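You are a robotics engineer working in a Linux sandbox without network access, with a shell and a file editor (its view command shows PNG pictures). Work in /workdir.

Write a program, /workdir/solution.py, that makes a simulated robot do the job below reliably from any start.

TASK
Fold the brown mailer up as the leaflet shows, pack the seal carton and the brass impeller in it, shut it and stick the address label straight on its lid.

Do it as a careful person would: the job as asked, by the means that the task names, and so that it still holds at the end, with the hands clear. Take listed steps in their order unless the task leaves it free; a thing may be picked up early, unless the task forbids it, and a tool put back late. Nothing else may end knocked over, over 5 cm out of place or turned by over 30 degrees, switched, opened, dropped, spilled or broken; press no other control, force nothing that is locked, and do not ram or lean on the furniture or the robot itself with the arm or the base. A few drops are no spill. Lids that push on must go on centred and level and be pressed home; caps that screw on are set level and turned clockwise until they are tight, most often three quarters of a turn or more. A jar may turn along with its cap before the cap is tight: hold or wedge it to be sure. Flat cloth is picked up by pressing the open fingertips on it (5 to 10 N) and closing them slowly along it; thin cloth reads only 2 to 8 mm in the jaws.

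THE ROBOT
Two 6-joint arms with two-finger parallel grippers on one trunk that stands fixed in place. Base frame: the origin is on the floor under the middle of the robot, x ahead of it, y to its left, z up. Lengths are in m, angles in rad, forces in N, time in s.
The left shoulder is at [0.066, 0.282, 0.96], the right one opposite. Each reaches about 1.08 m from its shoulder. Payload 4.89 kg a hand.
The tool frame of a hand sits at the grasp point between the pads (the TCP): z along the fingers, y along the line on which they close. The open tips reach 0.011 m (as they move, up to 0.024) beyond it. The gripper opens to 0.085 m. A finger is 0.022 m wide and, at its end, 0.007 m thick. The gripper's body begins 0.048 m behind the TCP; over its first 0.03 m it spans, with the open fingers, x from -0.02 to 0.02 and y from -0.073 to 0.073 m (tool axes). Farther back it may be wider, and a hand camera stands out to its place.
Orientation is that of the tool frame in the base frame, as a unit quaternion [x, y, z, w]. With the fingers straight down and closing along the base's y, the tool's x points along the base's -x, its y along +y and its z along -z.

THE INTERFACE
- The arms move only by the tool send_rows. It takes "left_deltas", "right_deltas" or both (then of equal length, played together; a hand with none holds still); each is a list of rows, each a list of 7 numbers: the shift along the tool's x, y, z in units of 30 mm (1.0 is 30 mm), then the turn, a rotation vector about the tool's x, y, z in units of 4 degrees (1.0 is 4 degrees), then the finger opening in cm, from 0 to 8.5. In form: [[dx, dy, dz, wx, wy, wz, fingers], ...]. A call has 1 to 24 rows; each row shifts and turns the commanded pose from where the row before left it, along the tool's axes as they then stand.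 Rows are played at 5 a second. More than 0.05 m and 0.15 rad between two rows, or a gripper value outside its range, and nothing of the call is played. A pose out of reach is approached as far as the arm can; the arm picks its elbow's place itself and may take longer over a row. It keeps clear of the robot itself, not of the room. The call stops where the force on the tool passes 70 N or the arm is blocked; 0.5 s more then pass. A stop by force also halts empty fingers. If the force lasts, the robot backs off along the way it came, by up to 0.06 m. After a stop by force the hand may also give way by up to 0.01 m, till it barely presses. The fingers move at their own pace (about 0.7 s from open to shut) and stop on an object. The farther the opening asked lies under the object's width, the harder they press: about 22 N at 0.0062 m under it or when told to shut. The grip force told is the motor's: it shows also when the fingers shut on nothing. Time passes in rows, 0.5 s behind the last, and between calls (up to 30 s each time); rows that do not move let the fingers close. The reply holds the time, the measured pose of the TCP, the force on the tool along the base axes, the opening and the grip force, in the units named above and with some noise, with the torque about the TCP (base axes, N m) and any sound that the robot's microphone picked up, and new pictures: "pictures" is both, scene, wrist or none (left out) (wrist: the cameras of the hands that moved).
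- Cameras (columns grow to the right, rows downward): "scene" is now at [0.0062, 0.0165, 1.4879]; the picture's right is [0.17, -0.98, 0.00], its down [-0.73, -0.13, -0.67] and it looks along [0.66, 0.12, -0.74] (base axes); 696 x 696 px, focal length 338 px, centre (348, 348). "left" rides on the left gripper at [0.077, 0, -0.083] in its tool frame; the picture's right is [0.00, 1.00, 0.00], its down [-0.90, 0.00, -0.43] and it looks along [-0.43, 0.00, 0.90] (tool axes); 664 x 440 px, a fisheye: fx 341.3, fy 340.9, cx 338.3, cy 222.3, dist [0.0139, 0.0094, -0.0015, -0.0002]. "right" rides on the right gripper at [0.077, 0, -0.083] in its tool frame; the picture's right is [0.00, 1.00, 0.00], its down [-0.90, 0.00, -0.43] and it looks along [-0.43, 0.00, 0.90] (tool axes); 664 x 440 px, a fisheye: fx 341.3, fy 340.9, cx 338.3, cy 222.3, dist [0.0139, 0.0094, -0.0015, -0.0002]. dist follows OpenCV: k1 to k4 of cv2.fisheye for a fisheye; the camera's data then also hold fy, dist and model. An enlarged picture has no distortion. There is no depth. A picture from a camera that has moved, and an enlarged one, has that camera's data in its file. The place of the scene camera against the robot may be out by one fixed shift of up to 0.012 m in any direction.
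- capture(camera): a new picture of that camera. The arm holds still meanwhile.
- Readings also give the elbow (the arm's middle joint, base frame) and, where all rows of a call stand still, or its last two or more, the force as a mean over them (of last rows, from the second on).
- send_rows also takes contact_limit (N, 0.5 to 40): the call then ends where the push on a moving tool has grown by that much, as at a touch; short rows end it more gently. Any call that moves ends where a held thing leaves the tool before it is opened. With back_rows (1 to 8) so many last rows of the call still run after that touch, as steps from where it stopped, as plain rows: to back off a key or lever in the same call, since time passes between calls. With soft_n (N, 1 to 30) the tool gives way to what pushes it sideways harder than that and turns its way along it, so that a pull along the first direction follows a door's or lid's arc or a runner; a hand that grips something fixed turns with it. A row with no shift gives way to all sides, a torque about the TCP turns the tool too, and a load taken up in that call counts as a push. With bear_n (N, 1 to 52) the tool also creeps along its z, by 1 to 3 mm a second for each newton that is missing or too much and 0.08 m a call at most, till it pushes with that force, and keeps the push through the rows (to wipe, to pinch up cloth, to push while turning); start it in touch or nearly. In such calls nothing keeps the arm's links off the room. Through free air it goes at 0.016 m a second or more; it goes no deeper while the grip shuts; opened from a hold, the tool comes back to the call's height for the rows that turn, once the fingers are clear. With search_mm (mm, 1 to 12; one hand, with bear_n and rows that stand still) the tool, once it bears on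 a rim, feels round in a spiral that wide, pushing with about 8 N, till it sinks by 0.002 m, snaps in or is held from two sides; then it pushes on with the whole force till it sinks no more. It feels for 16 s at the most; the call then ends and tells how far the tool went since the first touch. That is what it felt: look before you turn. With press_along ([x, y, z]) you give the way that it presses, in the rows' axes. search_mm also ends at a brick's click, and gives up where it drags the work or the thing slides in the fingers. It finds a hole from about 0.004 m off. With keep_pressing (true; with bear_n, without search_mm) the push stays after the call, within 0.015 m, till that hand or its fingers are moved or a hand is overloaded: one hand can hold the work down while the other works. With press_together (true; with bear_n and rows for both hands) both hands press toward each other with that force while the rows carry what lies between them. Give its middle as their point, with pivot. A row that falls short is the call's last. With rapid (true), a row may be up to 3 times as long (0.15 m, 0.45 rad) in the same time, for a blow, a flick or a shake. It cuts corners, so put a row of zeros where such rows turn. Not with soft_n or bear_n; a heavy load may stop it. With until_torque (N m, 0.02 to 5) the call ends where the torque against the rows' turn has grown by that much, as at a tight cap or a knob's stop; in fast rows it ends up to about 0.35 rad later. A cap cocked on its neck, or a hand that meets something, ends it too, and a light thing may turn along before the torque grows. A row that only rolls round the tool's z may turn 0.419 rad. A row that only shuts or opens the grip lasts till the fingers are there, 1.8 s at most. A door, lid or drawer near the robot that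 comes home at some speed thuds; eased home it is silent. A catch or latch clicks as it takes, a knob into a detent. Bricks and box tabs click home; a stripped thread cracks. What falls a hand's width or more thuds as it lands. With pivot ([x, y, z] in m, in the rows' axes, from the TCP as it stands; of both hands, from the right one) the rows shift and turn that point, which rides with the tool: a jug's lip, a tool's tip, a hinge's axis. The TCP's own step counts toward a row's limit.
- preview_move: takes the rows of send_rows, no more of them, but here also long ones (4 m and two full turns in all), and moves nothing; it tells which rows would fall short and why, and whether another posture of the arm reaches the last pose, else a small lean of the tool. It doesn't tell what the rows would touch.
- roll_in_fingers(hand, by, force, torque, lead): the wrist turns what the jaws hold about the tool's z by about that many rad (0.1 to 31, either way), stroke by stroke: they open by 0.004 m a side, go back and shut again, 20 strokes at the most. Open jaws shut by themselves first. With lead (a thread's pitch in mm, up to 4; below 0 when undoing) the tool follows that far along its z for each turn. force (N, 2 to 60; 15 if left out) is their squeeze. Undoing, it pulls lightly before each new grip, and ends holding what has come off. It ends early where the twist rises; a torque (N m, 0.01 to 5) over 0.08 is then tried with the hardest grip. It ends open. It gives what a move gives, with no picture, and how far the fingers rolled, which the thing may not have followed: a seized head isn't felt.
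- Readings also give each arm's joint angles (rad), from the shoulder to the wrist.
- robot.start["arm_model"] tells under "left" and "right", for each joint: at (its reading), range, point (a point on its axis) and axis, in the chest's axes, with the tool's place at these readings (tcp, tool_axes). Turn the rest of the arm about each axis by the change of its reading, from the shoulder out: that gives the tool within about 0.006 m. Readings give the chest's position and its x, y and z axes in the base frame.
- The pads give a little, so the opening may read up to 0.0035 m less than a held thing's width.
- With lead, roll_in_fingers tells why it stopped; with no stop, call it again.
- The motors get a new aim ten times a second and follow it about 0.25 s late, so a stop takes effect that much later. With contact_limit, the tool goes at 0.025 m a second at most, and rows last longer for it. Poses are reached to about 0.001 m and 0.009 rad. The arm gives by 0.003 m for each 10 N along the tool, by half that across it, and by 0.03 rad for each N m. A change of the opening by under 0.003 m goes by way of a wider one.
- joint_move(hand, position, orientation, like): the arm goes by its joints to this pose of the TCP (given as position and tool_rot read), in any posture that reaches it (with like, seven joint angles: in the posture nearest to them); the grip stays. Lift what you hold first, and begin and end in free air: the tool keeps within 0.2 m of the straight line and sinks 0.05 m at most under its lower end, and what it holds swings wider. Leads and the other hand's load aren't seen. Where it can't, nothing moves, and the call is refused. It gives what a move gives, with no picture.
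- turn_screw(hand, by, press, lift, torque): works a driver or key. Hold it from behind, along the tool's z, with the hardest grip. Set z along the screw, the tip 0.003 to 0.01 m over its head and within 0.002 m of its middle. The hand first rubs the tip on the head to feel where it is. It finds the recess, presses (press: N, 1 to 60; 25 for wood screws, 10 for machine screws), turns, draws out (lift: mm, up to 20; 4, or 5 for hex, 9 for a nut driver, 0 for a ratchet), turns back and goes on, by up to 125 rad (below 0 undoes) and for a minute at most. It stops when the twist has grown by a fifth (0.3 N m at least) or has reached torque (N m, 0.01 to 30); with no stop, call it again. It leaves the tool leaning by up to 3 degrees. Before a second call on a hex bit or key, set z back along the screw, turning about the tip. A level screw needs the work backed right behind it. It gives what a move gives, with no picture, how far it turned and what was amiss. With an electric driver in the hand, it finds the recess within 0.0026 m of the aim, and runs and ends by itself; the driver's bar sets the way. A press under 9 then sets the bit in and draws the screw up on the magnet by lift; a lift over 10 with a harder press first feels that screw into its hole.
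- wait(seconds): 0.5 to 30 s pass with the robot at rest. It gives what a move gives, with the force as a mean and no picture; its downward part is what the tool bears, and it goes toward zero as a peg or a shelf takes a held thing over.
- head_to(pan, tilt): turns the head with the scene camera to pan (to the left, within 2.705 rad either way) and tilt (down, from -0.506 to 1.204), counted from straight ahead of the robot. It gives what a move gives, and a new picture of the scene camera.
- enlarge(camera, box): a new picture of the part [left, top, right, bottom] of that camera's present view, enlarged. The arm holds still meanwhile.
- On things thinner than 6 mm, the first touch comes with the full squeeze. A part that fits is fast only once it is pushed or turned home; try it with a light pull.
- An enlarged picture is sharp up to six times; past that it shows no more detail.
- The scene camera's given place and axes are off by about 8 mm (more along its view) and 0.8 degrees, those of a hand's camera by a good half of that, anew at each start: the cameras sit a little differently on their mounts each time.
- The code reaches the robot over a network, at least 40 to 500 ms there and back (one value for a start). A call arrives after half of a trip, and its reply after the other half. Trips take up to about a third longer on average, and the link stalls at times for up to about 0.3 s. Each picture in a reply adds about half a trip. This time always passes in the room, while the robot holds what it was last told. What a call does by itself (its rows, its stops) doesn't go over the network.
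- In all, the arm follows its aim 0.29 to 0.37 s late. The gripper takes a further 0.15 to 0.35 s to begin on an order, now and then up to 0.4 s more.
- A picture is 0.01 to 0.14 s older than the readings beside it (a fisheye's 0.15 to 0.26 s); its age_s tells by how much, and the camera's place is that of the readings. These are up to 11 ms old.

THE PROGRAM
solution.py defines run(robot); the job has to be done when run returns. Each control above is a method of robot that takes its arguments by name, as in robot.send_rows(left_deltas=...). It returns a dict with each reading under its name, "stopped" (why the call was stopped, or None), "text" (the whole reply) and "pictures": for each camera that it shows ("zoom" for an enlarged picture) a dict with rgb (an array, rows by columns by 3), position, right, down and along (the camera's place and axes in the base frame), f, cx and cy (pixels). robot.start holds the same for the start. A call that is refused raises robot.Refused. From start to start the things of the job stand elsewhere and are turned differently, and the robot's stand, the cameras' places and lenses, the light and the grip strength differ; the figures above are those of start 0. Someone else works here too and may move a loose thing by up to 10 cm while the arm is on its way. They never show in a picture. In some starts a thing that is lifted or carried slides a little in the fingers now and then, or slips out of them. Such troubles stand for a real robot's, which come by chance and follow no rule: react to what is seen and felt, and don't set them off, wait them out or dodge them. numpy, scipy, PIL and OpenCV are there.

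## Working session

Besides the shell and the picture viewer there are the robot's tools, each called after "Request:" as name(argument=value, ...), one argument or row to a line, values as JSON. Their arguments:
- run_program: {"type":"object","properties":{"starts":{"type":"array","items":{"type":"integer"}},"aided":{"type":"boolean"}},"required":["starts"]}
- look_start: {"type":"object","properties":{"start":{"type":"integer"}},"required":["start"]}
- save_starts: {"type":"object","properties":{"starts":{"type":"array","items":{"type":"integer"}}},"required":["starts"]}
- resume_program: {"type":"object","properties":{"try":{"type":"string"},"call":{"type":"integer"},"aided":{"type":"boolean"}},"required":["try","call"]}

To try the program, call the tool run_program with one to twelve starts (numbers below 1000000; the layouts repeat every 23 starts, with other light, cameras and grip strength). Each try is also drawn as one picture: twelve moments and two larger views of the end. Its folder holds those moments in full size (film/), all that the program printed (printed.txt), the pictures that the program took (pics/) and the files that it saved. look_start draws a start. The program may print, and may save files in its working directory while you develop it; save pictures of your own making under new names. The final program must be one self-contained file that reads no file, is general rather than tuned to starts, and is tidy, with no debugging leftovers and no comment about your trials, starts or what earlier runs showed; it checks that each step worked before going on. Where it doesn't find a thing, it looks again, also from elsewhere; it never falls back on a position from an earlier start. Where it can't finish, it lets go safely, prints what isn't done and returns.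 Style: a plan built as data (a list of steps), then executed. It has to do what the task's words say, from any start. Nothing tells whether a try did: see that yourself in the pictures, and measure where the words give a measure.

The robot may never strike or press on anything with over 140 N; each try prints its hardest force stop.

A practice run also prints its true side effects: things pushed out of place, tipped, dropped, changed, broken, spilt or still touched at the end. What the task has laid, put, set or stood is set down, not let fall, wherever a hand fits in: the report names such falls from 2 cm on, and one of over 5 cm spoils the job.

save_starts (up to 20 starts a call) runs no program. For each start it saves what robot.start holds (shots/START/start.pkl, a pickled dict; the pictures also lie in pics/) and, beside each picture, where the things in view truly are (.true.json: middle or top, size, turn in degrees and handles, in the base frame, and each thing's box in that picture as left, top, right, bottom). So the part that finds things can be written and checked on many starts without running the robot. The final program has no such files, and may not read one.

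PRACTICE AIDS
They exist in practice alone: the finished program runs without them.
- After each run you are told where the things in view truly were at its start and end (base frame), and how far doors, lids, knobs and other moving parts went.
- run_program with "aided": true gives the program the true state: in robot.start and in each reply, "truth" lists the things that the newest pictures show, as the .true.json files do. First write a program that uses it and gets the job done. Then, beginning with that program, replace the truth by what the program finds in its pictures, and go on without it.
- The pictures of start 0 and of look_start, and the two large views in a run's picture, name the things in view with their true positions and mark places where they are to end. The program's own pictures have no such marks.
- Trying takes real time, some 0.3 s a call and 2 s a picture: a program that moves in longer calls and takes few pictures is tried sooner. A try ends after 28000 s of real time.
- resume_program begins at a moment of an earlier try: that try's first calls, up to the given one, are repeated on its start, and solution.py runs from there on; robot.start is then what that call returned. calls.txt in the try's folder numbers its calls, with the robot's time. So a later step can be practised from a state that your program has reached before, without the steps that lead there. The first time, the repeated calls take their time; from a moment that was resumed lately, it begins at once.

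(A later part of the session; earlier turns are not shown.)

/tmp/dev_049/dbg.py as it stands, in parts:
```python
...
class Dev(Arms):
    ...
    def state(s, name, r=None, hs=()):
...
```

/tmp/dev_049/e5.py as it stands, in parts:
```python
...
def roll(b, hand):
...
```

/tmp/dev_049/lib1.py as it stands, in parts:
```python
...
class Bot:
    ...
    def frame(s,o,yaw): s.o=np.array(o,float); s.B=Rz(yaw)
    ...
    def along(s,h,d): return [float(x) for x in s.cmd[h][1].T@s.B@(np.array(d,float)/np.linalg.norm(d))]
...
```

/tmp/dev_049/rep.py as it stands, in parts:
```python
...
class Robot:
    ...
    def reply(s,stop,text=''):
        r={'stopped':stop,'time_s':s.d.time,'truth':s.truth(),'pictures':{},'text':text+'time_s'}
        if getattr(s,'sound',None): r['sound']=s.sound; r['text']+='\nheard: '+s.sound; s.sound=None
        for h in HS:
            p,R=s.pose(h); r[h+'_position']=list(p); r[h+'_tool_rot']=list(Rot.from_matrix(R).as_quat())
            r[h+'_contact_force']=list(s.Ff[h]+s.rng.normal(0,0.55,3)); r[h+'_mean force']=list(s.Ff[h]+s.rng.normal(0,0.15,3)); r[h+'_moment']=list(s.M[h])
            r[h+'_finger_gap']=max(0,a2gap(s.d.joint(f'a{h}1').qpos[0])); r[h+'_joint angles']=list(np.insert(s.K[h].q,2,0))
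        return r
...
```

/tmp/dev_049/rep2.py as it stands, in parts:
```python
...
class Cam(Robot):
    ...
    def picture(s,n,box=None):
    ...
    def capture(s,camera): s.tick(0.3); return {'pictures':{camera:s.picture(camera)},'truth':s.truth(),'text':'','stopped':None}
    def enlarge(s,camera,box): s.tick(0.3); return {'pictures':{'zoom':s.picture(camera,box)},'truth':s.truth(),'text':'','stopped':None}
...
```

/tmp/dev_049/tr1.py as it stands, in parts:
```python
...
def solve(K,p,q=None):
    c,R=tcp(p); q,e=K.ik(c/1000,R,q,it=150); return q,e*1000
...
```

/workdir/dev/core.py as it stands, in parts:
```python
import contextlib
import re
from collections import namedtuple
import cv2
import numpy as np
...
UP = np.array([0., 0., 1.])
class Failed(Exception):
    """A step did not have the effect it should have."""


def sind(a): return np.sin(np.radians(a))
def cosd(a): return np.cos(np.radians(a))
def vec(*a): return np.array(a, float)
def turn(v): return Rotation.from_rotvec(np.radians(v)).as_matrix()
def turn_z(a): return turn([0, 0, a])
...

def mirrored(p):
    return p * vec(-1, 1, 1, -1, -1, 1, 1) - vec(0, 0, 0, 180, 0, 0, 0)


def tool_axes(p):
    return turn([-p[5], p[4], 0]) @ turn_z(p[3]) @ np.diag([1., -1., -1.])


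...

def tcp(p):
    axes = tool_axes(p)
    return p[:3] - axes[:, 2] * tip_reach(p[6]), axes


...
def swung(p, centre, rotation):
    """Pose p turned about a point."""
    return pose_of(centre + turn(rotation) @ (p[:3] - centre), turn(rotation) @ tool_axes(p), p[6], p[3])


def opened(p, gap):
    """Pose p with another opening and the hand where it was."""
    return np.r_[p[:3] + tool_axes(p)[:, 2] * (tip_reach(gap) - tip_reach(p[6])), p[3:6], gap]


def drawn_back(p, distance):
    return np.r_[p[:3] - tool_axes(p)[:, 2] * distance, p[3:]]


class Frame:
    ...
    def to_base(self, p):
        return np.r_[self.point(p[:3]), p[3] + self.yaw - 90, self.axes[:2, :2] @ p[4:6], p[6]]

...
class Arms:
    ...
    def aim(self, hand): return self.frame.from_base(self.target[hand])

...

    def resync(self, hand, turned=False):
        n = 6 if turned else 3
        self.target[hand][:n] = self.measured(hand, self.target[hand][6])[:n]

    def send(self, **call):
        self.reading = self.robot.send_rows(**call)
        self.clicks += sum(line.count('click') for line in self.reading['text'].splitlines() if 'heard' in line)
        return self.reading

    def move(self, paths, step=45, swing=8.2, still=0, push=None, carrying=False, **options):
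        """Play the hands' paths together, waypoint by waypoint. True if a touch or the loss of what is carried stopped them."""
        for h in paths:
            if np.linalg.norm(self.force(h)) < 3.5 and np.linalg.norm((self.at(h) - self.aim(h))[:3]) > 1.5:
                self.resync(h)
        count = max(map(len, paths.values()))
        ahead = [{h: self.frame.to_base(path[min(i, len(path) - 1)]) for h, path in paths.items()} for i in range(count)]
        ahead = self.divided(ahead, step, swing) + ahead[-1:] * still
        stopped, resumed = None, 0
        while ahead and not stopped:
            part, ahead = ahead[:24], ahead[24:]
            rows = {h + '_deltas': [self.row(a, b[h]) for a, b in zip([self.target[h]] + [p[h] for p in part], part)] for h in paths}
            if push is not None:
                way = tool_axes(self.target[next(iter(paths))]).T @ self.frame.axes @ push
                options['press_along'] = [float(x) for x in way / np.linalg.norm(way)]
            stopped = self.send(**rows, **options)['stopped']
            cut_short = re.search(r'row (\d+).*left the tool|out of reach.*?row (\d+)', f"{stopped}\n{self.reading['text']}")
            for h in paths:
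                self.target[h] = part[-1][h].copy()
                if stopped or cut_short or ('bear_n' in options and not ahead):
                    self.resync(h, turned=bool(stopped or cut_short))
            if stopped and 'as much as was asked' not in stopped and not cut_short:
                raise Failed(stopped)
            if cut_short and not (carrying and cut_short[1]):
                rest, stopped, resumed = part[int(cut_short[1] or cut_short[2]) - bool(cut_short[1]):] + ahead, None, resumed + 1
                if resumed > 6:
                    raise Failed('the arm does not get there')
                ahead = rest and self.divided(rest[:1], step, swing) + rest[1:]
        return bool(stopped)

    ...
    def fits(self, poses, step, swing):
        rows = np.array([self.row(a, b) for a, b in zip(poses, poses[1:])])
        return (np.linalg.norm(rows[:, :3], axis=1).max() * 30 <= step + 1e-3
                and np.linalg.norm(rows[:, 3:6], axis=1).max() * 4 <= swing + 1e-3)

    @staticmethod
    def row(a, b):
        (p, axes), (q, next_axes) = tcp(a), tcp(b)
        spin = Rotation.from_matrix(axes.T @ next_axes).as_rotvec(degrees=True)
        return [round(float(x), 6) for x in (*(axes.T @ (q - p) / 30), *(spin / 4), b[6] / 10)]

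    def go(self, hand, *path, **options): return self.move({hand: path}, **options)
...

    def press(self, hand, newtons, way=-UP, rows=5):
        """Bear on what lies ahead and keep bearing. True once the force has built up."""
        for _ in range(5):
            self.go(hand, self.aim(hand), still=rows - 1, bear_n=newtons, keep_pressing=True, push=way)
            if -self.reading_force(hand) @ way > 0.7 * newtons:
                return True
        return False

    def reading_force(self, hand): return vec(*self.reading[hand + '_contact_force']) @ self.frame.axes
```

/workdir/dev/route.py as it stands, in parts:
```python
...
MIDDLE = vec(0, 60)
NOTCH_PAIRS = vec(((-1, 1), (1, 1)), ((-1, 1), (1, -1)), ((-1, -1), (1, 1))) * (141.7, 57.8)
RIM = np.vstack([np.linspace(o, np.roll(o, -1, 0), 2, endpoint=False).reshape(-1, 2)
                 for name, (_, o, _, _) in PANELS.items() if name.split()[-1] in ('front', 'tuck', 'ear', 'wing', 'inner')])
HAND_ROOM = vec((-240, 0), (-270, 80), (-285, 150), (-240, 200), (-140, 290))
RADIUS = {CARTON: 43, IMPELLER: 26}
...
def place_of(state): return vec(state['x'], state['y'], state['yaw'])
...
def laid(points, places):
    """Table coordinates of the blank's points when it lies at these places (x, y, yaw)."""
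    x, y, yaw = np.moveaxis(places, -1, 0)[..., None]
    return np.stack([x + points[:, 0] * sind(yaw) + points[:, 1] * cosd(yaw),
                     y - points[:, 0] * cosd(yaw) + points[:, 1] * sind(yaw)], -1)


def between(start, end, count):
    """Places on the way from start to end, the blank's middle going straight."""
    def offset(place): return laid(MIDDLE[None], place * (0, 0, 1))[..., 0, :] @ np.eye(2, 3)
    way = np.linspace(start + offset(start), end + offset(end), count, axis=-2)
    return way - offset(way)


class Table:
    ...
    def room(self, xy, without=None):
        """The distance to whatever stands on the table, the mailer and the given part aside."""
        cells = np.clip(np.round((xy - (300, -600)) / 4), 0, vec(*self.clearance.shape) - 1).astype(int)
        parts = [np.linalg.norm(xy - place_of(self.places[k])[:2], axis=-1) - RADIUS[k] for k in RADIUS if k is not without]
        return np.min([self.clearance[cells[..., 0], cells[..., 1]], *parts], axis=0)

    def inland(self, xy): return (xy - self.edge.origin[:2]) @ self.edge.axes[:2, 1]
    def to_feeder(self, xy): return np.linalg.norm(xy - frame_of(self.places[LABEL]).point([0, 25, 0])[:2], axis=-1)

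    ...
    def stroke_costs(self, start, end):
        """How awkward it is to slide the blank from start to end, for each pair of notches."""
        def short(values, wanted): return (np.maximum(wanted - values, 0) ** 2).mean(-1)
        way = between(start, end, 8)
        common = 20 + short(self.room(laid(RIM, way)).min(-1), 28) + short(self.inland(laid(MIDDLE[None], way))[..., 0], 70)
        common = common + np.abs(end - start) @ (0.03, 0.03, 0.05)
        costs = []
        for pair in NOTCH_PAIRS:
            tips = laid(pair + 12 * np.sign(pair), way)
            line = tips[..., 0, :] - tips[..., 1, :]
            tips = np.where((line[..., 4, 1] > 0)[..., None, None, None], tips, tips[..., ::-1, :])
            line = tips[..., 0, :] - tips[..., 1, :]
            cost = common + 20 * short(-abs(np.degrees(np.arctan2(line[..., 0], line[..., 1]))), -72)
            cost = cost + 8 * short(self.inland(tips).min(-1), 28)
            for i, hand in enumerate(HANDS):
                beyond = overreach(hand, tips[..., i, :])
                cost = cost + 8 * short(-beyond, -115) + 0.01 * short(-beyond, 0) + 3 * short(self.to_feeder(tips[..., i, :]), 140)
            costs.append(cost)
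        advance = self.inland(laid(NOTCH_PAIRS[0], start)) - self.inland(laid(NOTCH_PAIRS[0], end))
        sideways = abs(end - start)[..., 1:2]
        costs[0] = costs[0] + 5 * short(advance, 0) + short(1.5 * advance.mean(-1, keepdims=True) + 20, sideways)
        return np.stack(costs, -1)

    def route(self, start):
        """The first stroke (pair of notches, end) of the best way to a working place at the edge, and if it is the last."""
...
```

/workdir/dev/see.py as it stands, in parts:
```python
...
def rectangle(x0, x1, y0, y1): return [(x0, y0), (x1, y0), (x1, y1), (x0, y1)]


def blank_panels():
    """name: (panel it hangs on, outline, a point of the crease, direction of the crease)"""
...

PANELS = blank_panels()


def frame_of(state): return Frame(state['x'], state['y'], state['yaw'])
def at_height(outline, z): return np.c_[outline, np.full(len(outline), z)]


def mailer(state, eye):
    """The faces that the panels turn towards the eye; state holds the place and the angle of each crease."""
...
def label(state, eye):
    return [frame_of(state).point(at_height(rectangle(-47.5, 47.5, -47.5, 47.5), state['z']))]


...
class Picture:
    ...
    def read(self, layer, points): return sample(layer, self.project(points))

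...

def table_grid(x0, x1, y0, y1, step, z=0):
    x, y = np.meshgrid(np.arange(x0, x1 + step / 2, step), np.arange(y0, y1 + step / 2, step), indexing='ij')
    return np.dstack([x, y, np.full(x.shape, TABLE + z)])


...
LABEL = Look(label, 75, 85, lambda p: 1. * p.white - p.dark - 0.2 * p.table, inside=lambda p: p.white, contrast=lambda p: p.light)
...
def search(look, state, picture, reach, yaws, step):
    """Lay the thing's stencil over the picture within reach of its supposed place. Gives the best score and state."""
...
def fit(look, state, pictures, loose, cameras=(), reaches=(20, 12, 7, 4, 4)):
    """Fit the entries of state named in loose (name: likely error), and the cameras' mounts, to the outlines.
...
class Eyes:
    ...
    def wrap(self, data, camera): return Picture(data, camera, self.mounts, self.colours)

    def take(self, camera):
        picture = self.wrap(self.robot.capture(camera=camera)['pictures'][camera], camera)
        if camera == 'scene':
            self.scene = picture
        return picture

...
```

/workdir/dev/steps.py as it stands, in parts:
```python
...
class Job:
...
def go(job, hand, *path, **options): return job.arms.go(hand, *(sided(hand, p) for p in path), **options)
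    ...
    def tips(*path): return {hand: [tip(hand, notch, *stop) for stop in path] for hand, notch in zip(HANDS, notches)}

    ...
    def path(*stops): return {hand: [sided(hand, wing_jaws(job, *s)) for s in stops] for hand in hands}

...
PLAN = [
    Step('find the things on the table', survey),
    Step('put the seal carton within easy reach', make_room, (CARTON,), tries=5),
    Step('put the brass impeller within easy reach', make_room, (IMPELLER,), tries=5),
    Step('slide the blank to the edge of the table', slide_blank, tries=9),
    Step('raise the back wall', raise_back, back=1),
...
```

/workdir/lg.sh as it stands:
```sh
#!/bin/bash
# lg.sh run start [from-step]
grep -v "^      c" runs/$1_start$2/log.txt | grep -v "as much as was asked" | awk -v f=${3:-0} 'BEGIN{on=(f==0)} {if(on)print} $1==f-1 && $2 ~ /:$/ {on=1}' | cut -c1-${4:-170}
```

```bash
cd /workdir && for s in 1 4; do ./lg.sh 054 $s 3 150; grep -E "^      c" runs/054_start$s/log.txt | awk '{print}' | grep -E "touch" | cut -c1-110; done
```

```text
    find c27 impeller True [ 677.9 -319.     0. ] true [ 679. -319.  139.]
    find c36 impeller True [ 781.  -308.6    0. ] true [ 781. -309.   50.]
3 crowd: True c37 t61
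    find c39 carton True [ 833. -328.   71.] true [ 834. -328. -110.]
grip [378.  153.4   4.  -19.    0.   -0.   39. ] False
    find c44 carton True [ 833.  -328.5   71. ] true [ 834. -328. -110.]
4 move: False c45 t76
    find c47 carton True [ 833.  -327.5   69. ] true [ 834. -328. -110.]
grip [ 377.5  153.4    4.  -111.    -0.    -0.    63. ] True
    find c56 carton True [ 680.3 -319.3   71. ] true [ 682. -320. -110.]
4 move: True c57 t96
    find c59 impeller True [ 780.  -308.6    0. ] true [ 781. -309.   50.]
    find c68 impeller True [ 629.4 -300.7    0. ] true [ 629. -301.  -39.]
5 crowd: True c69 t117
    find c71 impeller True [ 628.4 -300.7    0. ] true [ 629. -301.  -39.]
grip [350.7 -51.2   4.  -20.    0.   -0.   43. ] False
    find c76 impeller True [ 628.3 -300.2    0. ] true [ 629. -301.  -39.]
6 move: False c77 t130
    find c79 impeller True [ 628.3 -301.2    0. ] true [ 629. -301.  -39.]
grip [ 351.2  -51.2    4.  -110.    -0.    -0.    43. ] True
    find c88 impeller True [ 831.7 -327.1    0. ] true [ 832. -328.  -39.]
6 move: True c89 t148
      c21 R[368.8   1.9   5.3] F[ 0.4  0.2 -0.6] g52.3 touch
      c33 R[358.6 102.4   3.3] F[ 0.4 -0.1  1.9] g51.9 touch
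      c41 R[377.5 154.4  17.8] F[0.  0.1 0.8] g72.5 touch
      c53 R[369.2   0.8   4.2] F[0.8 0.1 0.4] g72.4 touch
      c65 R[350.7 -50.2   3.1] F[-1.   0.5 -1.7] g51.8 touch
      c73 R[350.2 -51.2  19.1] F[-0.  -0.3  0.6] g76.8 touch
      c85 R[377.1 152.1   4.2] F[0.2 0.2 0.7] g52.2 touch
    find c39 impeller True [ 776.5 -273.5    0. ] true [ 776. -274.  149.]
    find c48 impeller True [ 641.1 -232.1    0. ] true [ 640. -232.   34.]
3 crowd: True c49 t83
    find c51 carton True [ 679.1 -271.7   45. ] true [ 679. -272. -135.]
grip [321.7  -2.6   4.  -45.    0.   -0.   39. ] False
    find c56 carton True [ 679.8 -272.3   45. ] true [ 679. -272. -135.]
4 move: False c57 t96
    find c59 carton True [ 678.8 -272.3   45. ] true [ 679. -272. -135.]
grip [ 322.3   -2.8    4.  -135.    -0.    -0.    63. ] True
    find c68 carton True [ 713.5 -272.2   45. ] true [ 713. -273. -135.]
4 move: True c69 t114
    find c71 impeller True [ 641.1 -231.1    0. ] true [ 640. -232.   34.]
    find c80 impeller True [ 676.6 -234.6    0. ] true [ 675. -234.  -81.]
5 crowd: True c81 t134
    find c83 impeller True [ 675.6 -232.6    0. ] true [ 675. -234.  -81.]
grip [282.6  -6.1   4.  -20.    0.   -0.   43. ] False
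    find c88 impeller True [ 675.4 -232.1    0. ] true [ 675. -234.  -81.]
6 move: False c89 t148
    find c91 impeller True [ 676.4 -234.1    0. ] true [ 675. -234.  -81.]
grip [ 284.1   -5.3    4.  -140.    -0.    -0.    43. ] True
    find c100 impeller True [ 817. -271.    0.] true [ 815. -270.  -80.]
6 move: True c101 t167
      c21 R[321.7  -1.6   4.5] F[-0.5 -0.1  1. ] g47.8 touch
      c33 R[322.5  94.9   3.7] F[-0.1  0.4 -0.1] g51.8 touch
      c45 R[282.1 -41.6   3.2] F[ 0.2 -0.2  0.2] g51.4 touch
      c53 R[321.3  -2.8  17.8] F[0.2 2.  0.3] g72.0 touch
      c65 R[322.2  30.8   4.2] F[-0.4  0.3 -0.1] g71.9 touch
      c77 R[283.6  -6.    3.6] F[-0.5  1.5  0.8] g51.9 touch
      c85 R[282.1  -4.3  18.9] F[ 0.5 -0.3  1.5] g76.5 touch
```

```bash
cd /workdir && mkdir -p bak_054 && cp dev/core.py dev/see.py dev/route.py dev/steps.py bak_054/ && cat dev/core.py dev/see.py dev/route.py dev/steps.py > /tmp/sol.py && awk 'length>120{n++} length>130{m++} END{print n,m,NR}' /tmp/sol.py; python3 - <<'P'
import ast,re,collections
src=open('/tmp/sol.py').read(); t=ast.parse(src)
defs=set()
for n in ast.walk(t):
    if isinstance(n,(ast.FunctionDef,ast.ClassDef)): defs.add(n.name)
    if isinstance(n,ast.Name) and isinstance(n.ctx,ast.Store): defs.add(n.id)
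    if isinstance(n,ast.Attribute) and isinstance(n.ctx,ast.Store): defs.add(n.attr)
    if isinstance(n,ast.arg): defs.add(n.arg)
used=collections.Counter()
for n in ast.walk(t):
    if isinstance(n,ast.Name) and isinstance(n.ctx,ast.Load): used[n.id]+=1
    if isinstance(n,ast.Attribute) and isinstance(n.ctx,ast.Load): used[n.attr]+=1
print('unused',sorted(d for d in defs if not used[d]))
for f in ast.walk(t):
    if isinstance(f,ast.FunctionDef):
        st={n.id for n in ast.walk(f) if isinstance(n,ast.Name) and isinstance(n.ctx,ast.Store)}|{a.arg for a in f.args.args}
        ld={n.id for n in ast.walk(f) if isinstance(n,ast.Name) and isinstance(n.ctx,ast.Load)}
        if st-ld-{'_','self'}: print(f.name,st-ld-{'_'})
P
which black ruff autopep8 yapf pyflakes flake8; python3 -c "import black" ; python3 --version; awk 'length>120{print FILENAME":"FNR": "$0}' dev/core.py dev/see.py dev/route.py
```

```text
54 15 1372
unused ['_', '__init__', 'run']
carton {'eye'}
impeller {'eye'}
label {'eye'}
held_label {'eye'}
Python 3.13.15
dev/core.py:128:         """Play the hands' paths together, waypoint by waypoint. True if a touch or the loss of what is carried stopped them."""
dev/core.py:133:         ahead = [{h: self.frame.to_base(path[min(i, len(path) - 1)]) for h, path in paths.items()} for i in range(count)]
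dev/core.py:138:             rows = {h + '_deltas': [self.row(a, b[h]) for a, b in zip([self.target[h]] + [p[h] for p in part], part)] for h in paths}
dev/core.py:143:             cut_short = re.search(r'row (\d+).*left the tool|out of reach.*?row (\d+)', f"{stopped}\n{self.reading['text']}")
dev/core.py:151:                 rest, stopped, resumed = part[int(cut_short[1] or cut_short[2]) - bool(cut_short[1]):] + ahead, None, resumed + 1
dev/core.py:164:             way += [{h: opened(start[h] + (end[h] - start[h]) * i / n, end[h][6]) for h in end} for i in range(1, n + 1)]
dev/see.py:63:     """The label as it hangs in the fingers: its middle lies beside and beyond their tips, and it may be askew or swung."""
dev/see.py:64:     flat = at_height(rectangle(-47.5, 47.5, -47.5, 47.5), 0) @ turn_z(state['askew']).T + (state['beside'], state['beyond'], 0)
dev/see.py:65:     return [state['hand'][:3] + flat @ (tool_axes(state['hand']) @ turn([90, 0, 0]) @ turn([0, 180, 0]) @ turn([state['swing'], 0, 0])).T]
dev/see.py:133: def grown(mask, pixels): return cv2.dilate(mask.astype(np.uint8), cv2.getStructuringElement(cv2.MORPH_ELLIPSE, (2 * pixels + 1,) * 2))
dev/see.py:136: Look = namedtuple('Look', 'shape height size likeness ring surround spacing inside contrast', defaults=(10, None, 2, None, None))
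dev/see.py:137: MAILER = Look(mailer, 3, 380, lambda p: 1. * p.card - p.table, spacing=4, inside=lambda p: p.card, contrast=lambda p: p.yellow)
dev/see.py:140: LABEL = Look(label, 75, 85, lambda p: 1. * p.white - p.dark - 0.2 * p.table, inside=lambda p: p.white, contrast=lambda p: p.light)
dev/see.py:143: LABEL_ON_CARD = LABEL._replace(inside=lambda p: ~p.card & ~p.table & (p.light > 1), contrast=lambda p: p.light - 3 * p.yellow)
dev/see.py:230:             change = -np.linalg.solve(weighted @ slopes + np.eye(len(values)), weighted @ miss + (values - prior) / spread)
dev/see.py:240:     scores = [(picture.outline(mailer({**state, crease: a}, eye)) * likeness).sum() - 20 * abs(a - state[crease]) for a in angles]
dev/see.py:250:     lines = [abs(x - slope * y - offset) < 2.5 for slope in np.arange(-0.1, 0.1, 0.004) for offset in range(500, 700, 2)]
dev/see.py:267:         self.scene = self.wrap(robot.start['pictures'].get('scene') or robot.capture(camera='scene')['pictures']['scene'], 'scene')
dev/see.py:282:         return self.wrap(self.robot.enlarge(camera='scene', box=[u - half, v - half, u + half, v + half])['pictures']['zoom'], 'scene')
dev/route.py:8:                  for name, (_, o, _, _) in PANELS.items() if name.split()[-1] in ('front', 'tuck', 'ear', 'wing', 'inner')])
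dev/route.py:55:         self.clearance = 4 * (cv2.distanceTransform(1 - taken, cv2.DIST_L2, 5) - cv2.distanceTransform(taken, cv2.DIST_L2, 5))
dev/route.py:60:         parts = [np.linalg.norm(xy - place_of(self.places[k])[:2], axis=-1) - RADIUS[k] for k in RADIUS if k is not without]
dev/route.py:69:         spots, corners = table_grid(600, 950, -400, 0, 8)[..., :2].reshape(-1, 2), np.vstack(mailer(box, np.zeros(3)))[:, :2]
dev/route.py:76:         return (self.edge.origin + along[..., None] * -self.edge.axes[:, 0] + inland * self.edge.axes[:, 1]) * (1, 1, 0) + (0, 0, self.edge.yaw)
dev/route.py:82:         common = 20 + short(self.room(laid(RIM, way)).min(-1), 28) + short(self.inland(laid(MIDDLE[None], way))[..., 0], 70)
dev/route.py:94:                 cost = cost + 8 * short(-beyond, -115) + 0.01 * short(-beyond, 0) + 3 * short(self.to_feeder(tips[..., i, :]), 140)
dev/route.py:102:         """The first stroke (pair of notches, end) of the best way to a working place at the edge, and if it is the last."""
dev/route.py:106:             centre, spread = vec(50, *np.ravel([(self.edge.origin[0] + 160, 50, yaw) for yaw in turning])), vec(70, *(60, 80, 40) * stops)
dev/route.py:112:                 cost = (sum(s[:, 1:].min(1) + 40 for s in strokes[:-1]) + strokes[-1][:, 0] + (trials[:, 0] - 50) ** 2 / 250
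dev/route.py:118:                     best = (cost[i], 1 + strokes[0][i, 1:].argmin(), places[1][i], False) if stops else (cost[i], 0, goal[i], True)which: no black in (/usr/local/sbin:/usr/local/bin:/usr/sbin:/usr/bin:/sbin:/bin)
which: no ruff in (/usr/local/sbin:/usr/local/bin:/usr/sbin:/usr/bin:/sbin:/bin)
which: no autopep8 in (/usr/local/sbin:/usr/local/bin:/usr/sbin:/usr/bin:/sbin:/bin)
which: no yapf in (/usr/local/sbin:/usr/local/bin:/usr/sbin:/usr/bin:/sbin:/bin)
which: no pyflakes in (/usr/local/sbin:/usr/local/bin:/usr/sbin:/usr/bin:/sbin:/bin)
which: no flake8 in (/usr/local/sbin:/usr/local/bin:/usr/sbin:/usr/bin:/sbin:/bin)
Traceback (most recent call last):
  File "<string>", line 1, in <module>
    import black
ModuleNotFoundError: No module named 'black'
```

```bash
cd /workdir && python3 - <<'P'
def edit(p, pairs):
    s=open(p).read()
    for a,b in pairs:
        assert s.count(a)==1,(p,s.count(a),a)
        s=s.replace(a,b)
    open(p,'w').write(s)

edit('dev/core.py', [
('''import contextlib
import re
from collections import namedtuple
import cv2''','''"""Fold the brown mailer, pack the seal carton and the brass impeller, shut it and label it.

Lengths are in mm, angles in degrees and forces in N. The hands' poses are given in a frame on the table top, as a
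rule that of the mailer's floor: x to the right, y from the front wall to the lid, z up. A motion that either hand
may make is written for the right hand and mirrored for the left.

The job is the list PLAN at the end of this file. Each step returns whether its check passed, and is repeated if not.
"""
import contextlib
import re
from collections import namedtuple

import cv2'''),
('''    """A step did not have the effect it should have."""

''','''    """A step did not have the effect it should have."""


# ---------------------------------------------------------------- poses and motion
'''),
('''    """Pose p with another opening and the hand where it was."""''','''    """Pose p with another opening and the hand where it was."""'''),
('''def drawn_back(p, distance):
''','''def drawn_back(p, distance):
    """Pose p moved back along the fingers."""
'''),
('''def tcp(p):
''','''def tcp(p):
    """The tool's centre point and axes in pose p."""
'''),
('''def mirrored(p):
''','''def mirrored(p):
    """The same pose for the other hand."""
'''),
('''    def resync(self, hand, turned=False):
''','''    def resync(self, hand, turned=False):
        """Take the measured place, and the turn if asked, as the commanded one."""
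'''),
('''        self.clicks += sum(line.count('click') for line in self.reading['text'].splitlines() if 'heard' in line)
        return self.reading
''','''        self.clicks += sum(line.count('click') for line in self.reading['text'].splitlines() if 'heard' in line)
        return self.reading['stopped']
'''),
('''        """Play the hands' paths together, waypoint by waypoint. True if a touch or the loss of what is carried stopped them."""
''','''        """Play the hands' paths together, waypoint by waypoint, and stand for some still rows.

        True if a touch or the loss of what is carried stopped them."""
'''),
('''        ahead = [{h: self.frame.to_base(path[min(i, len(path) - 1)]) for h, path in paths.items()} for i in range(count)]
''','''        ahead = [{h: self.frame.to_base(path[min(i, len(path) - 1)]) for h, path in paths.items()}
                 for i in range(count)]
'''),
('''            rows = {h + '_deltas': [self.row(a, b[h]) for a, b in zip([self.target[h]] + [p[h] for p in part], part)] for h in paths}
''','''            rows = {h + '_deltas': self.rows([self.target[h]] + [p[h] for p in part]) for h in paths}
'''),
('''            stopped = self.send(**rows, **options)['stopped']
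            cut_short = re.search(r'row (\\d+).*left the tool|out of reach.*?row (\\d+)', f"{stopped}\\n{self.reading['text']}")
''','''            stopped = self.send(**rows, **options)
            report = f"{stopped}\\n{self.reading['text']}"
            cut_short = re.search(r'row (?P<lost>\\d+).*left the tool|out of reach.*?row (?P<far>\\d+)', report)
'''),
('''            if cut_short and not (carrying and cut_short[1]):
                rest, stopped, resumed = part[int(cut_short[1] or cut_short[2]) - bool(cut_short[1]):] + ahead, None, resumed + 1
                if resumed > 6:
''','''            if cut_short and not (carrying and cut_short['lost']):
                done = int(cut_short['lost']) - 1 if cut_short['lost'] else int(cut_short['far'])
                rest, stopped, resumed = part[done:] + ahead, None, resumed + 1
                if resumed > 6:
'''),
('''            way += [{h: opened(start[h] + (end[h] - start[h]) * i / n, end[h][6]) for h in end} for i in range(1, n + 1)]
''','''            way += [{h: opened(start[h] + (end[h] - start[h]) * i / n, end[h][6]) for h in end}
                    for i in range(1, n + 1)]
'''),
('''        rows = np.array([self.row(a, b) for a, b in zip(poses, poses[1:])])
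''','''        rows = np.array(self.rows(poses))
'''),
('''    def row(a, b):
        (p, axes), (q, next_axes) = tcp(a), tcp(b)
        spin = Rotation.from_matrix(axes.T @ next_axes).as_rotvec(degrees=True)
        return [round(float(x), 6) for x in (*(axes.T @ (q - p) / 30), *(spin / 4), b[6] / 10)]
''','''    def rows(poses):
        """The rows of send_rows that lead from the first pose through the others."""
        rows = []
        for a, b in zip(poses, poses[1:]):
            (p, axes), (q, next_axes) = tcp(a), tcp(b)
            spin = Rotation.from_matrix(axes.T @ next_axes).as_rotvec(degrees=True)
            rows.append([round(float(x), 6) for x in (*(axes.T @ (q - p) / 30), *(spin / 4), b[6] / 10)])
        return rows
'''),
('''    def press(self, hand, newtons, way=-UP, rows=5):
        """Bear on what lies ahead and keep bearing. True once the force has built up."""
        for _ in range(5):
            self.go(hand, self.aim(hand), still=rows - 1, bear_n=newtons, keep_pressing=True, push=way)
            if -self.reading_force(hand) @ way > 0.7 * newtons:
                return True
        return False

    def reading_force(self, hand): return vec(*self.reading[hand + '_contact_force']) @ self.frame.axes
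''','''    def press(self, hand, newtons):
        """Bear down on what lies under the hand and keep bearing. True once the force has built up."""
        for _ in range(5):
            self.go(hand, self.aim(hand), still=4, bear_n=newtons, keep_pressing=True, push=-UP)
            if self.reading[hand + '_contact_force'][2] > 0.7 * newtons:
                return True
        return False
'''),
])

edit('dev/see.py', [
('''    """The label as it hangs in the fingers: its middle lies beside and beyond their tips, and it may be askew or swung."""
    flat = at_height(rectangle(-47.5, 47.5, -47.5, 47.5), 0) @ turn_z(state['askew']).T + (state['beside'], state['beyond'], 0)
    return [state['hand'][:3] + flat @ (tool_axes(state['hand']) @ turn([90, 0, 0]) @ turn([0, 180, 0]) @ turn([state['swing'], 0, 0])).T]
''','''    """The label in the fingers: its middle lies beside and beyond their tips, and it may be askew or swung."""
    flat = at_height(LABEL_OUTLINE, 0) @ turn_z(state['askew']).T + (state['beside'], state['beyond'], 0)
    axes = tool_axes(state['hand']) @ turn([90, 0, 0]) @ turn([0, 180, 0]) @ turn([state['swing'], 0, 0])
    return [state['hand'][:3] + flat @ axes.T]
'''),
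("at_height(rectangle(-47.5, 47.5, -47.5, 47.5), state['z'])","at_height(LABEL_OUTLINE, state['z'])"),
("PANELS = blank_panels()\n","PANELS = blank_panels()\nLABEL_OUTLINE = rectangle(-47.5, 47.5, -47.5, 47.5)\n"),
('''def grown(mask, pixels): return cv2.dilate(mask.astype(np.uint8), cv2.getStructuringElement(cv2.MORPH_ELLIPSE, (2 * pixels + 1,) * 2))


Look = namedtuple('Look', 'shape height size likeness ring surround spacing inside contrast', defaults=(10, None, 2, None, None))
MAILER = Look(mailer, 3, 380, lambda p: 1. * p.card - p.table, spacing=4, inside=lambda p: p.card, contrast=lambda p: p.yellow)
''','''def grown(mask, pixels):
    return cv2.dilate(mask.astype(np.uint8), cv2.getStructuringElement(cv2.MORPH_ELLIPSE, (2 * pixels + 1,) * 2))


# How a thing looks. search() uses likeness, ring and surround; fit() uses spacing, inside and contrast.
Look = namedtuple('Look', 'shape height size likeness ring surround spacing inside contrast',
                  defaults=(10, None, 2, None, None))
MAILER = Look(mailer, 3, 380, lambda p: 1. * p.card - p.table,
              spacing=4, inside=lambda p: p.card, contrast=lambda p: p.yellow)
'''),
('''LABEL = Look(label, 75, 85, lambda p: 1. * p.white - p.dark - 0.2 * p.table, inside=lambda p: p.white, contrast=lambda p: p.light)
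''','''LABEL = Look(label, 75, 85, lambda p: 1. * p.white - p.dark - 0.2 * p.table,
             inside=lambda p: p.white, contrast=lambda p: p.light)
'''),
('''LABEL_ON_CARD = LABEL._replace(inside=lambda p: ~p.card & ~p.table & (p.light > 1), contrast=lambda p: p.light - 3 * p.yellow)
''','''LABEL_ON_CARD = LABEL._replace(inside=lambda p: ~p.card & ~p.table & (p.light > 1),
                               contrast=lambda p: p.light - 3 * p.yellow)
'''),
('''            change = -np.linalg.solve(weighted @ slopes + np.eye(len(values)), weighted @ miss + (values - prior) / spread)
''','''            pull = weighted @ miss + (values - prior) / spread
            change = -np.linalg.solve(weighted @ slopes + np.eye(len(values)), pull)
'''),
('''    scores = [(picture.outline(mailer({**state, crease: a}, eye)) * likeness).sum() - 20 * abs(a - state[crease]) for a in angles]
''','''    scores = [(picture.outline(mailer({**state, crease: a}, eye)) * likeness).sum() - 20 * abs(a - state[crease])
              for a in angles]
'''),
('''    lines = [abs(x - slope * y - offset) < 2.5 for slope in np.arange(-0.1, 0.1, 0.004) for offset in range(500, 700, 2)]
''','''    lines = [abs(x - slope * y - offset) < 2.5
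             for slope in np.arange(-0.1, 0.1, 0.004) for offset in range(500, 700, 2)]
'''),
('''        self.scene = self.wrap(robot.start['pictures'].get('scene') or robot.capture(camera='scene')['pictures']['scene'], 'scene')
''','''        first = robot.start['pictures'].get('scene')
        self.scene = self.wrap(first, 'scene') if first else self.take('scene')
'''),
('''        return self.wrap(self.robot.enlarge(camera='scene', box=[u - half, v - half, u + half, v + half])['pictures']['zoom'], 'scene')
''','''        reply = self.robot.enlarge(camera='scene', box=[u - half, v - half, u + half, v + half])
        return self.wrap(reply['pictures']['zoom'], 'scene')
'''),
('''def table_grid(x0, x1, y0, y1, step, z=0):
''','''def table_grid(x0, x1, y0, y1, step, z=0):
    """A grid of points at height z over the table."""
'''),
])

edit('dev/route.py', [
('''RIM = np.vstack([np.linspace(o, np.roll(o, -1, 0), 2, endpoint=False).reshape(-1, 2)
                 for name, (_, o, _, _) in PANELS.items() if name.split()[-1] in ('front', 'tuck', 'ear', 'wing', 'inner')])
''','''RIM = np.vstack([np.linspace(outline, np.roll(outline, -1, 0), 2, endpoint=False).reshape(-1, 2)
                 for name, (_, outline, _, _) in PANELS.items()
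                 if name.split()[-1] in ('front', 'tuck', 'ear', 'wing', 'inner')])
'''),
('''        self.clearance = 4 * (cv2.distanceTransform(1 - taken, cv2.DIST_L2, 5) - cv2.distanceTransform(taken, cv2.DIST_L2, 5))
''','''        outside, inside = (cv2.distanceTransform(cells, cv2.DIST_L2, 5) for cells in (1 - taken, taken))
        self.clearance = 4 * (outside - inside)
'''),
('''        parts = [np.linalg.norm(xy - place_of(self.places[k])[:2], axis=-1) - RADIUS[k] for k in RADIUS if k is not without]
''','''        parts = [np.linalg.norm(xy - place_of(self.places[look])[:2], axis=-1) - radius
                 for look, radius in RADIUS.items() if look is not without]
'''),
('''        spots, corners = table_grid(600, 950, -400, 0, 8)[..., :2].reshape(-1, 2), np.vstack(mailer(box, np.zeros(3)))[:, :2]
''','''
        spots = table_grid(600, 950, -400, 0, 8)[..., :2].reshape(-1, 2)
        corners = np.vstack(mailer(box, np.zeros(3)))[:, :2]
'''),
('''        return (self.edge.origin + along[..., None] * -self.edge.axes[:, 0] + inland * self.edge.axes[:, 1]) * (1, 1, 0) + (0, 0, self.edge.yaw)
''','''        """Places of a blank that lies square to the edge, that far along it to the left."""
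        middle = self.edge.origin - along[..., None] * self.edge.axes[:, 0] + inland * self.edge.axes[:, 1]
        return middle * (1, 1, 0) + (0, 0, self.edge.yaw)
'''),
('''        way = between(start, end, 8)
        common = 20 + short(self.room(laid(RIM, way)).min(-1), 28) + short(self.inland(laid(MIDDLE[None], way))[..., 0], 70)
        common = common + np.abs(end - start) @ (0.03, 0.03, 0.05)
''','''
        way = between(start, end, 8)
        common = (20 + short(self.room(laid(RIM, way)).min(-1), 28)
                  + short(self.inland(laid(MIDDLE[None], way))[..., 0], 70) + np.abs(end - start) @ (0.03, 0.03, 0.05))
'''),
('''                cost = cost + 8 * short(-beyond, -115) + 0.01 * short(-beyond, 0) + 3 * short(self.to_feeder(tips[..., i, :]), 140)
''','''                cost = cost + 8 * short(-beyond, -115) + 0.01 * short(-beyond, 0)
                cost = cost + 3 * short(self.to_feeder(tips[..., i, :]), 140)
'''),
('''        """The first stroke (pair of notches, end) of the best way to a working place at the edge, and if it is the last."""
''','''        """The best way to a working place at the edge, found by sampling.

        Gives the pair of notches and the end of its first stroke, and whether that stroke is also the last."""
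'''),
('''            centre, spread = vec(50, *np.ravel([(self.edge.origin[0] + 160, 50, yaw) for yaw in turning])), vec(70, *(60, 80, 40) * stops)
''','''            centre = vec(50, *np.ravel([(self.edge.origin[0] + 160, 50, yaw) for yaw in turning]))
            spread = vec(70, *(60, 80, 40) * stops)
'''),
('''                cost = (sum(s[:, 1:].min(1) + 40 for s in strokes[:-1]) + strokes[-1][:, 0] + (trials[:, 0] - 50) ** 2 / 250
''','''                cost = (sum(s[:, 1:].min(1) + 40 for s in strokes[:-1]) + strokes[-1][:, 0]
                        + (trials[:, 0] - 50) ** 2 / 250
'''),
('''                    best = (cost[i], 1 + strokes[0][i, 1:].argmin(), places[1][i], False) if stops else (cost[i], 0, goal[i], True)
''','''                    pair, end = (1 + strokes[0][i, 1:].argmin(), places[1][i]) if stops else (0, goal[i])
                    best = cost[i], pair, end, not stops
'''),
('''    def offset(place): return laid(MIDDLE[None], place * (0, 0, 1))[..., 0, :] @ np.eye(2, 3)
''','''    def offset(place): return laid(MIDDLE[None], place * (0, 0, 1))[..., 0, :] @ np.eye(2, 3)

'''),
])
s=open('dev/route.py').read().replace('trials','samples'); open('dev/route.py','w').write(s)
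P
awk 'length>120{print FILENAME":"FNR": "$0}' dev/core.py dev/see.py dev/route.py dev/steps.py; grep -n "reading_force\|\.row(\|arms.send\|press(" dev/steps.py dev/hook.py
```

```text
dev/steps.py:16:         loose = {'x': 8, 'y': 8, 'yaw': 4, **{c: 4 for c in ('back', 'lid') if c in self.box}, **dict.fromkeys(expected, 15)}
dev/steps.py:21:                 state = search(MAILER, state, self.eyes.take('scene'), reach, state['yaw'] + np.arange(-turned, turned, 6), 5)[1]
dev/steps.py:44:         score, state, picture = max(((*search(look, state, p, reach, yaws, 3), p) for p in pictures), key=lambda hit: hit[0])
dev/steps.py:59:         for view in (but(ASIDE, y=-150), but(ASIDE, x=420, y=-100), pose(330, 130, 230, az=-45), pose(250, 0, 230, az=-20)):
dev/steps.py:96:     agreement, job.box = fit(MAILER, box, views, {'x': 30, 'y': 30, 'yaw': 10}, list(MOUNT_ERROR), (40, 25, 12, 7, 4, 4))
dev/steps.py:110:     return (abs(job.table.inland(place_of(job.box)[:2]) - OVERHANG) < 6 and abs(job.box['yaw'] - job.table.edge.yaw) < 2)
dev/steps.py:165:     go(job, 'right', pose(170, 60, 150, az=-180, lx=45), pose(150, 170, 150, az=-180, lx=50), but(behind_tuck(start), dx=100, dy=10),
dev/steps.py:170:     """Tip the blank over the edge to get a finger under the lid, hold the floor down and bend the back wall well over."""
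dev/steps.py:174:         arms.move({'left': [but(tipping, z=70), but(tipping, z=30)], 'right': [pose(130, 200, 90, az=-180, lx=40), but(ready, dz=15)]})
dev/steps.py:208:     arms.move({'left': [pose(-60, -30, 80, lx=-28, ly=-20), pose(-20, 20, 30, lx=-28, ly=-12), pose(-20, 20, 13, lx=-28, ly=-12)],
dev/steps.py:256:             go(job, hand, *(at(end, *p) for p in ((165, 100, 45, 30), (130, 80, 17, 30), (126, 52, 17, 20), (112, 32, 18, 5),
dev/steps.py:257:                                                   (92, 24, 20, -10), (72, 27, 22, -20), (61, 37, 22, -25))), step=25, still=4)
dev/steps.py:286:     def off_table(p): return but(p, dy=min(0, -14 - job.table.inland(arms.frame.point(sided(hand, p)[:3])[:2])) * (p[2] < 10))
dev/steps.py:375:         arms.go('right', *[in_lane(above, y=y) for y in (-20, above[1]) if arms.aim('right')[1] < -20 < above[1]], above, still=2)
dev/steps.py:486:     def jaws(front, up, behind): return on_lid(job, pose(15, (behind - front) / 2, 109.6 + up, az=0, lx=45, gap=front + behind))
dev/steps.py:538:     y, z = vec(np.interp(lid, [0, 25], [62, 57]), 64.4) + (109.6 - below) * vec(-sind(lid), cosd(lid)) + 1.5 * vec(cosd(lid), sind(lid))
dev/steps.py:539:     return pose(20, y - gap / 2 * cosd(tilt), z - gap / 2 * sind(tilt) + lift + 11 * sind(lean), az=0, lx=lean, ly=-tilt, gap=gap)
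dev/steps.py:557:         arms.go('right', behind_lid(5, 80, 10, 0, 35, -14), behind_lid(25, 80, 12, 0, 20, -18), behind_lid(45, 80, 16, tilt=-20), step=18)
dev/steps.py:571:     arms.move({'right': [but(arms.aim('right'), dz=70), SIDE_VIEW], 'left': [but(arms.aim('left'), dz=30), mirrored(SIDE_VIEW)]})
dev/steps.py:587:     job.box['lid'] = next((lid for lid in (0, 20, 45, 65, 78) if view.warm[outline(lid) > grown(outline(90), 1)].mean() > 0.5), 90)
dev/steps.py:598:     return opened(pose(x - CORNER[0], y - CORNER[1] * cosd(pitch), z + CORNER[1] * sind(pitch), az=-180, ly=pitch - 90), gap)
dev/steps.py:630:     if not (seen_from(pose(0, -50, 175, az=-170, ly=-25, gap=46)) and seen_from(but(drawn_back(corner(46), 65), dz=25))):
dev/steps.py:663:     job.held = {'hand': job.arms.measured('left', 0), 'beside': CORNER[0], 'beyond': CORNER[1] + TILE / 2, 'askew': 0, 'swing': 0}
dev/steps.py:665:     agreement, seen = fit(HELD_LABEL, job.held, [picture], {'beside': 6, 'beyond': 6, 'askew': 8, 'swing': 4}, reaches=(36, 20, 12, 7, 4, 4))
dev/steps.py:183:        if not arms.press('left', 30):
dev/steps.py:210:    if not arms.press('left', 35):
dev/steps.py:300:        arms.press(hand, 50)
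dev/steps.py:324:    pressed = job.arms.press(hand, 45)
dev/steps.py:553:    if not arms.press('left', 15):
dev/steps.py:683:    pinned = arms.press('right', 8)
dev/steps.py:777:        with contextlib.suppress(Failed, robot.Refused):
```

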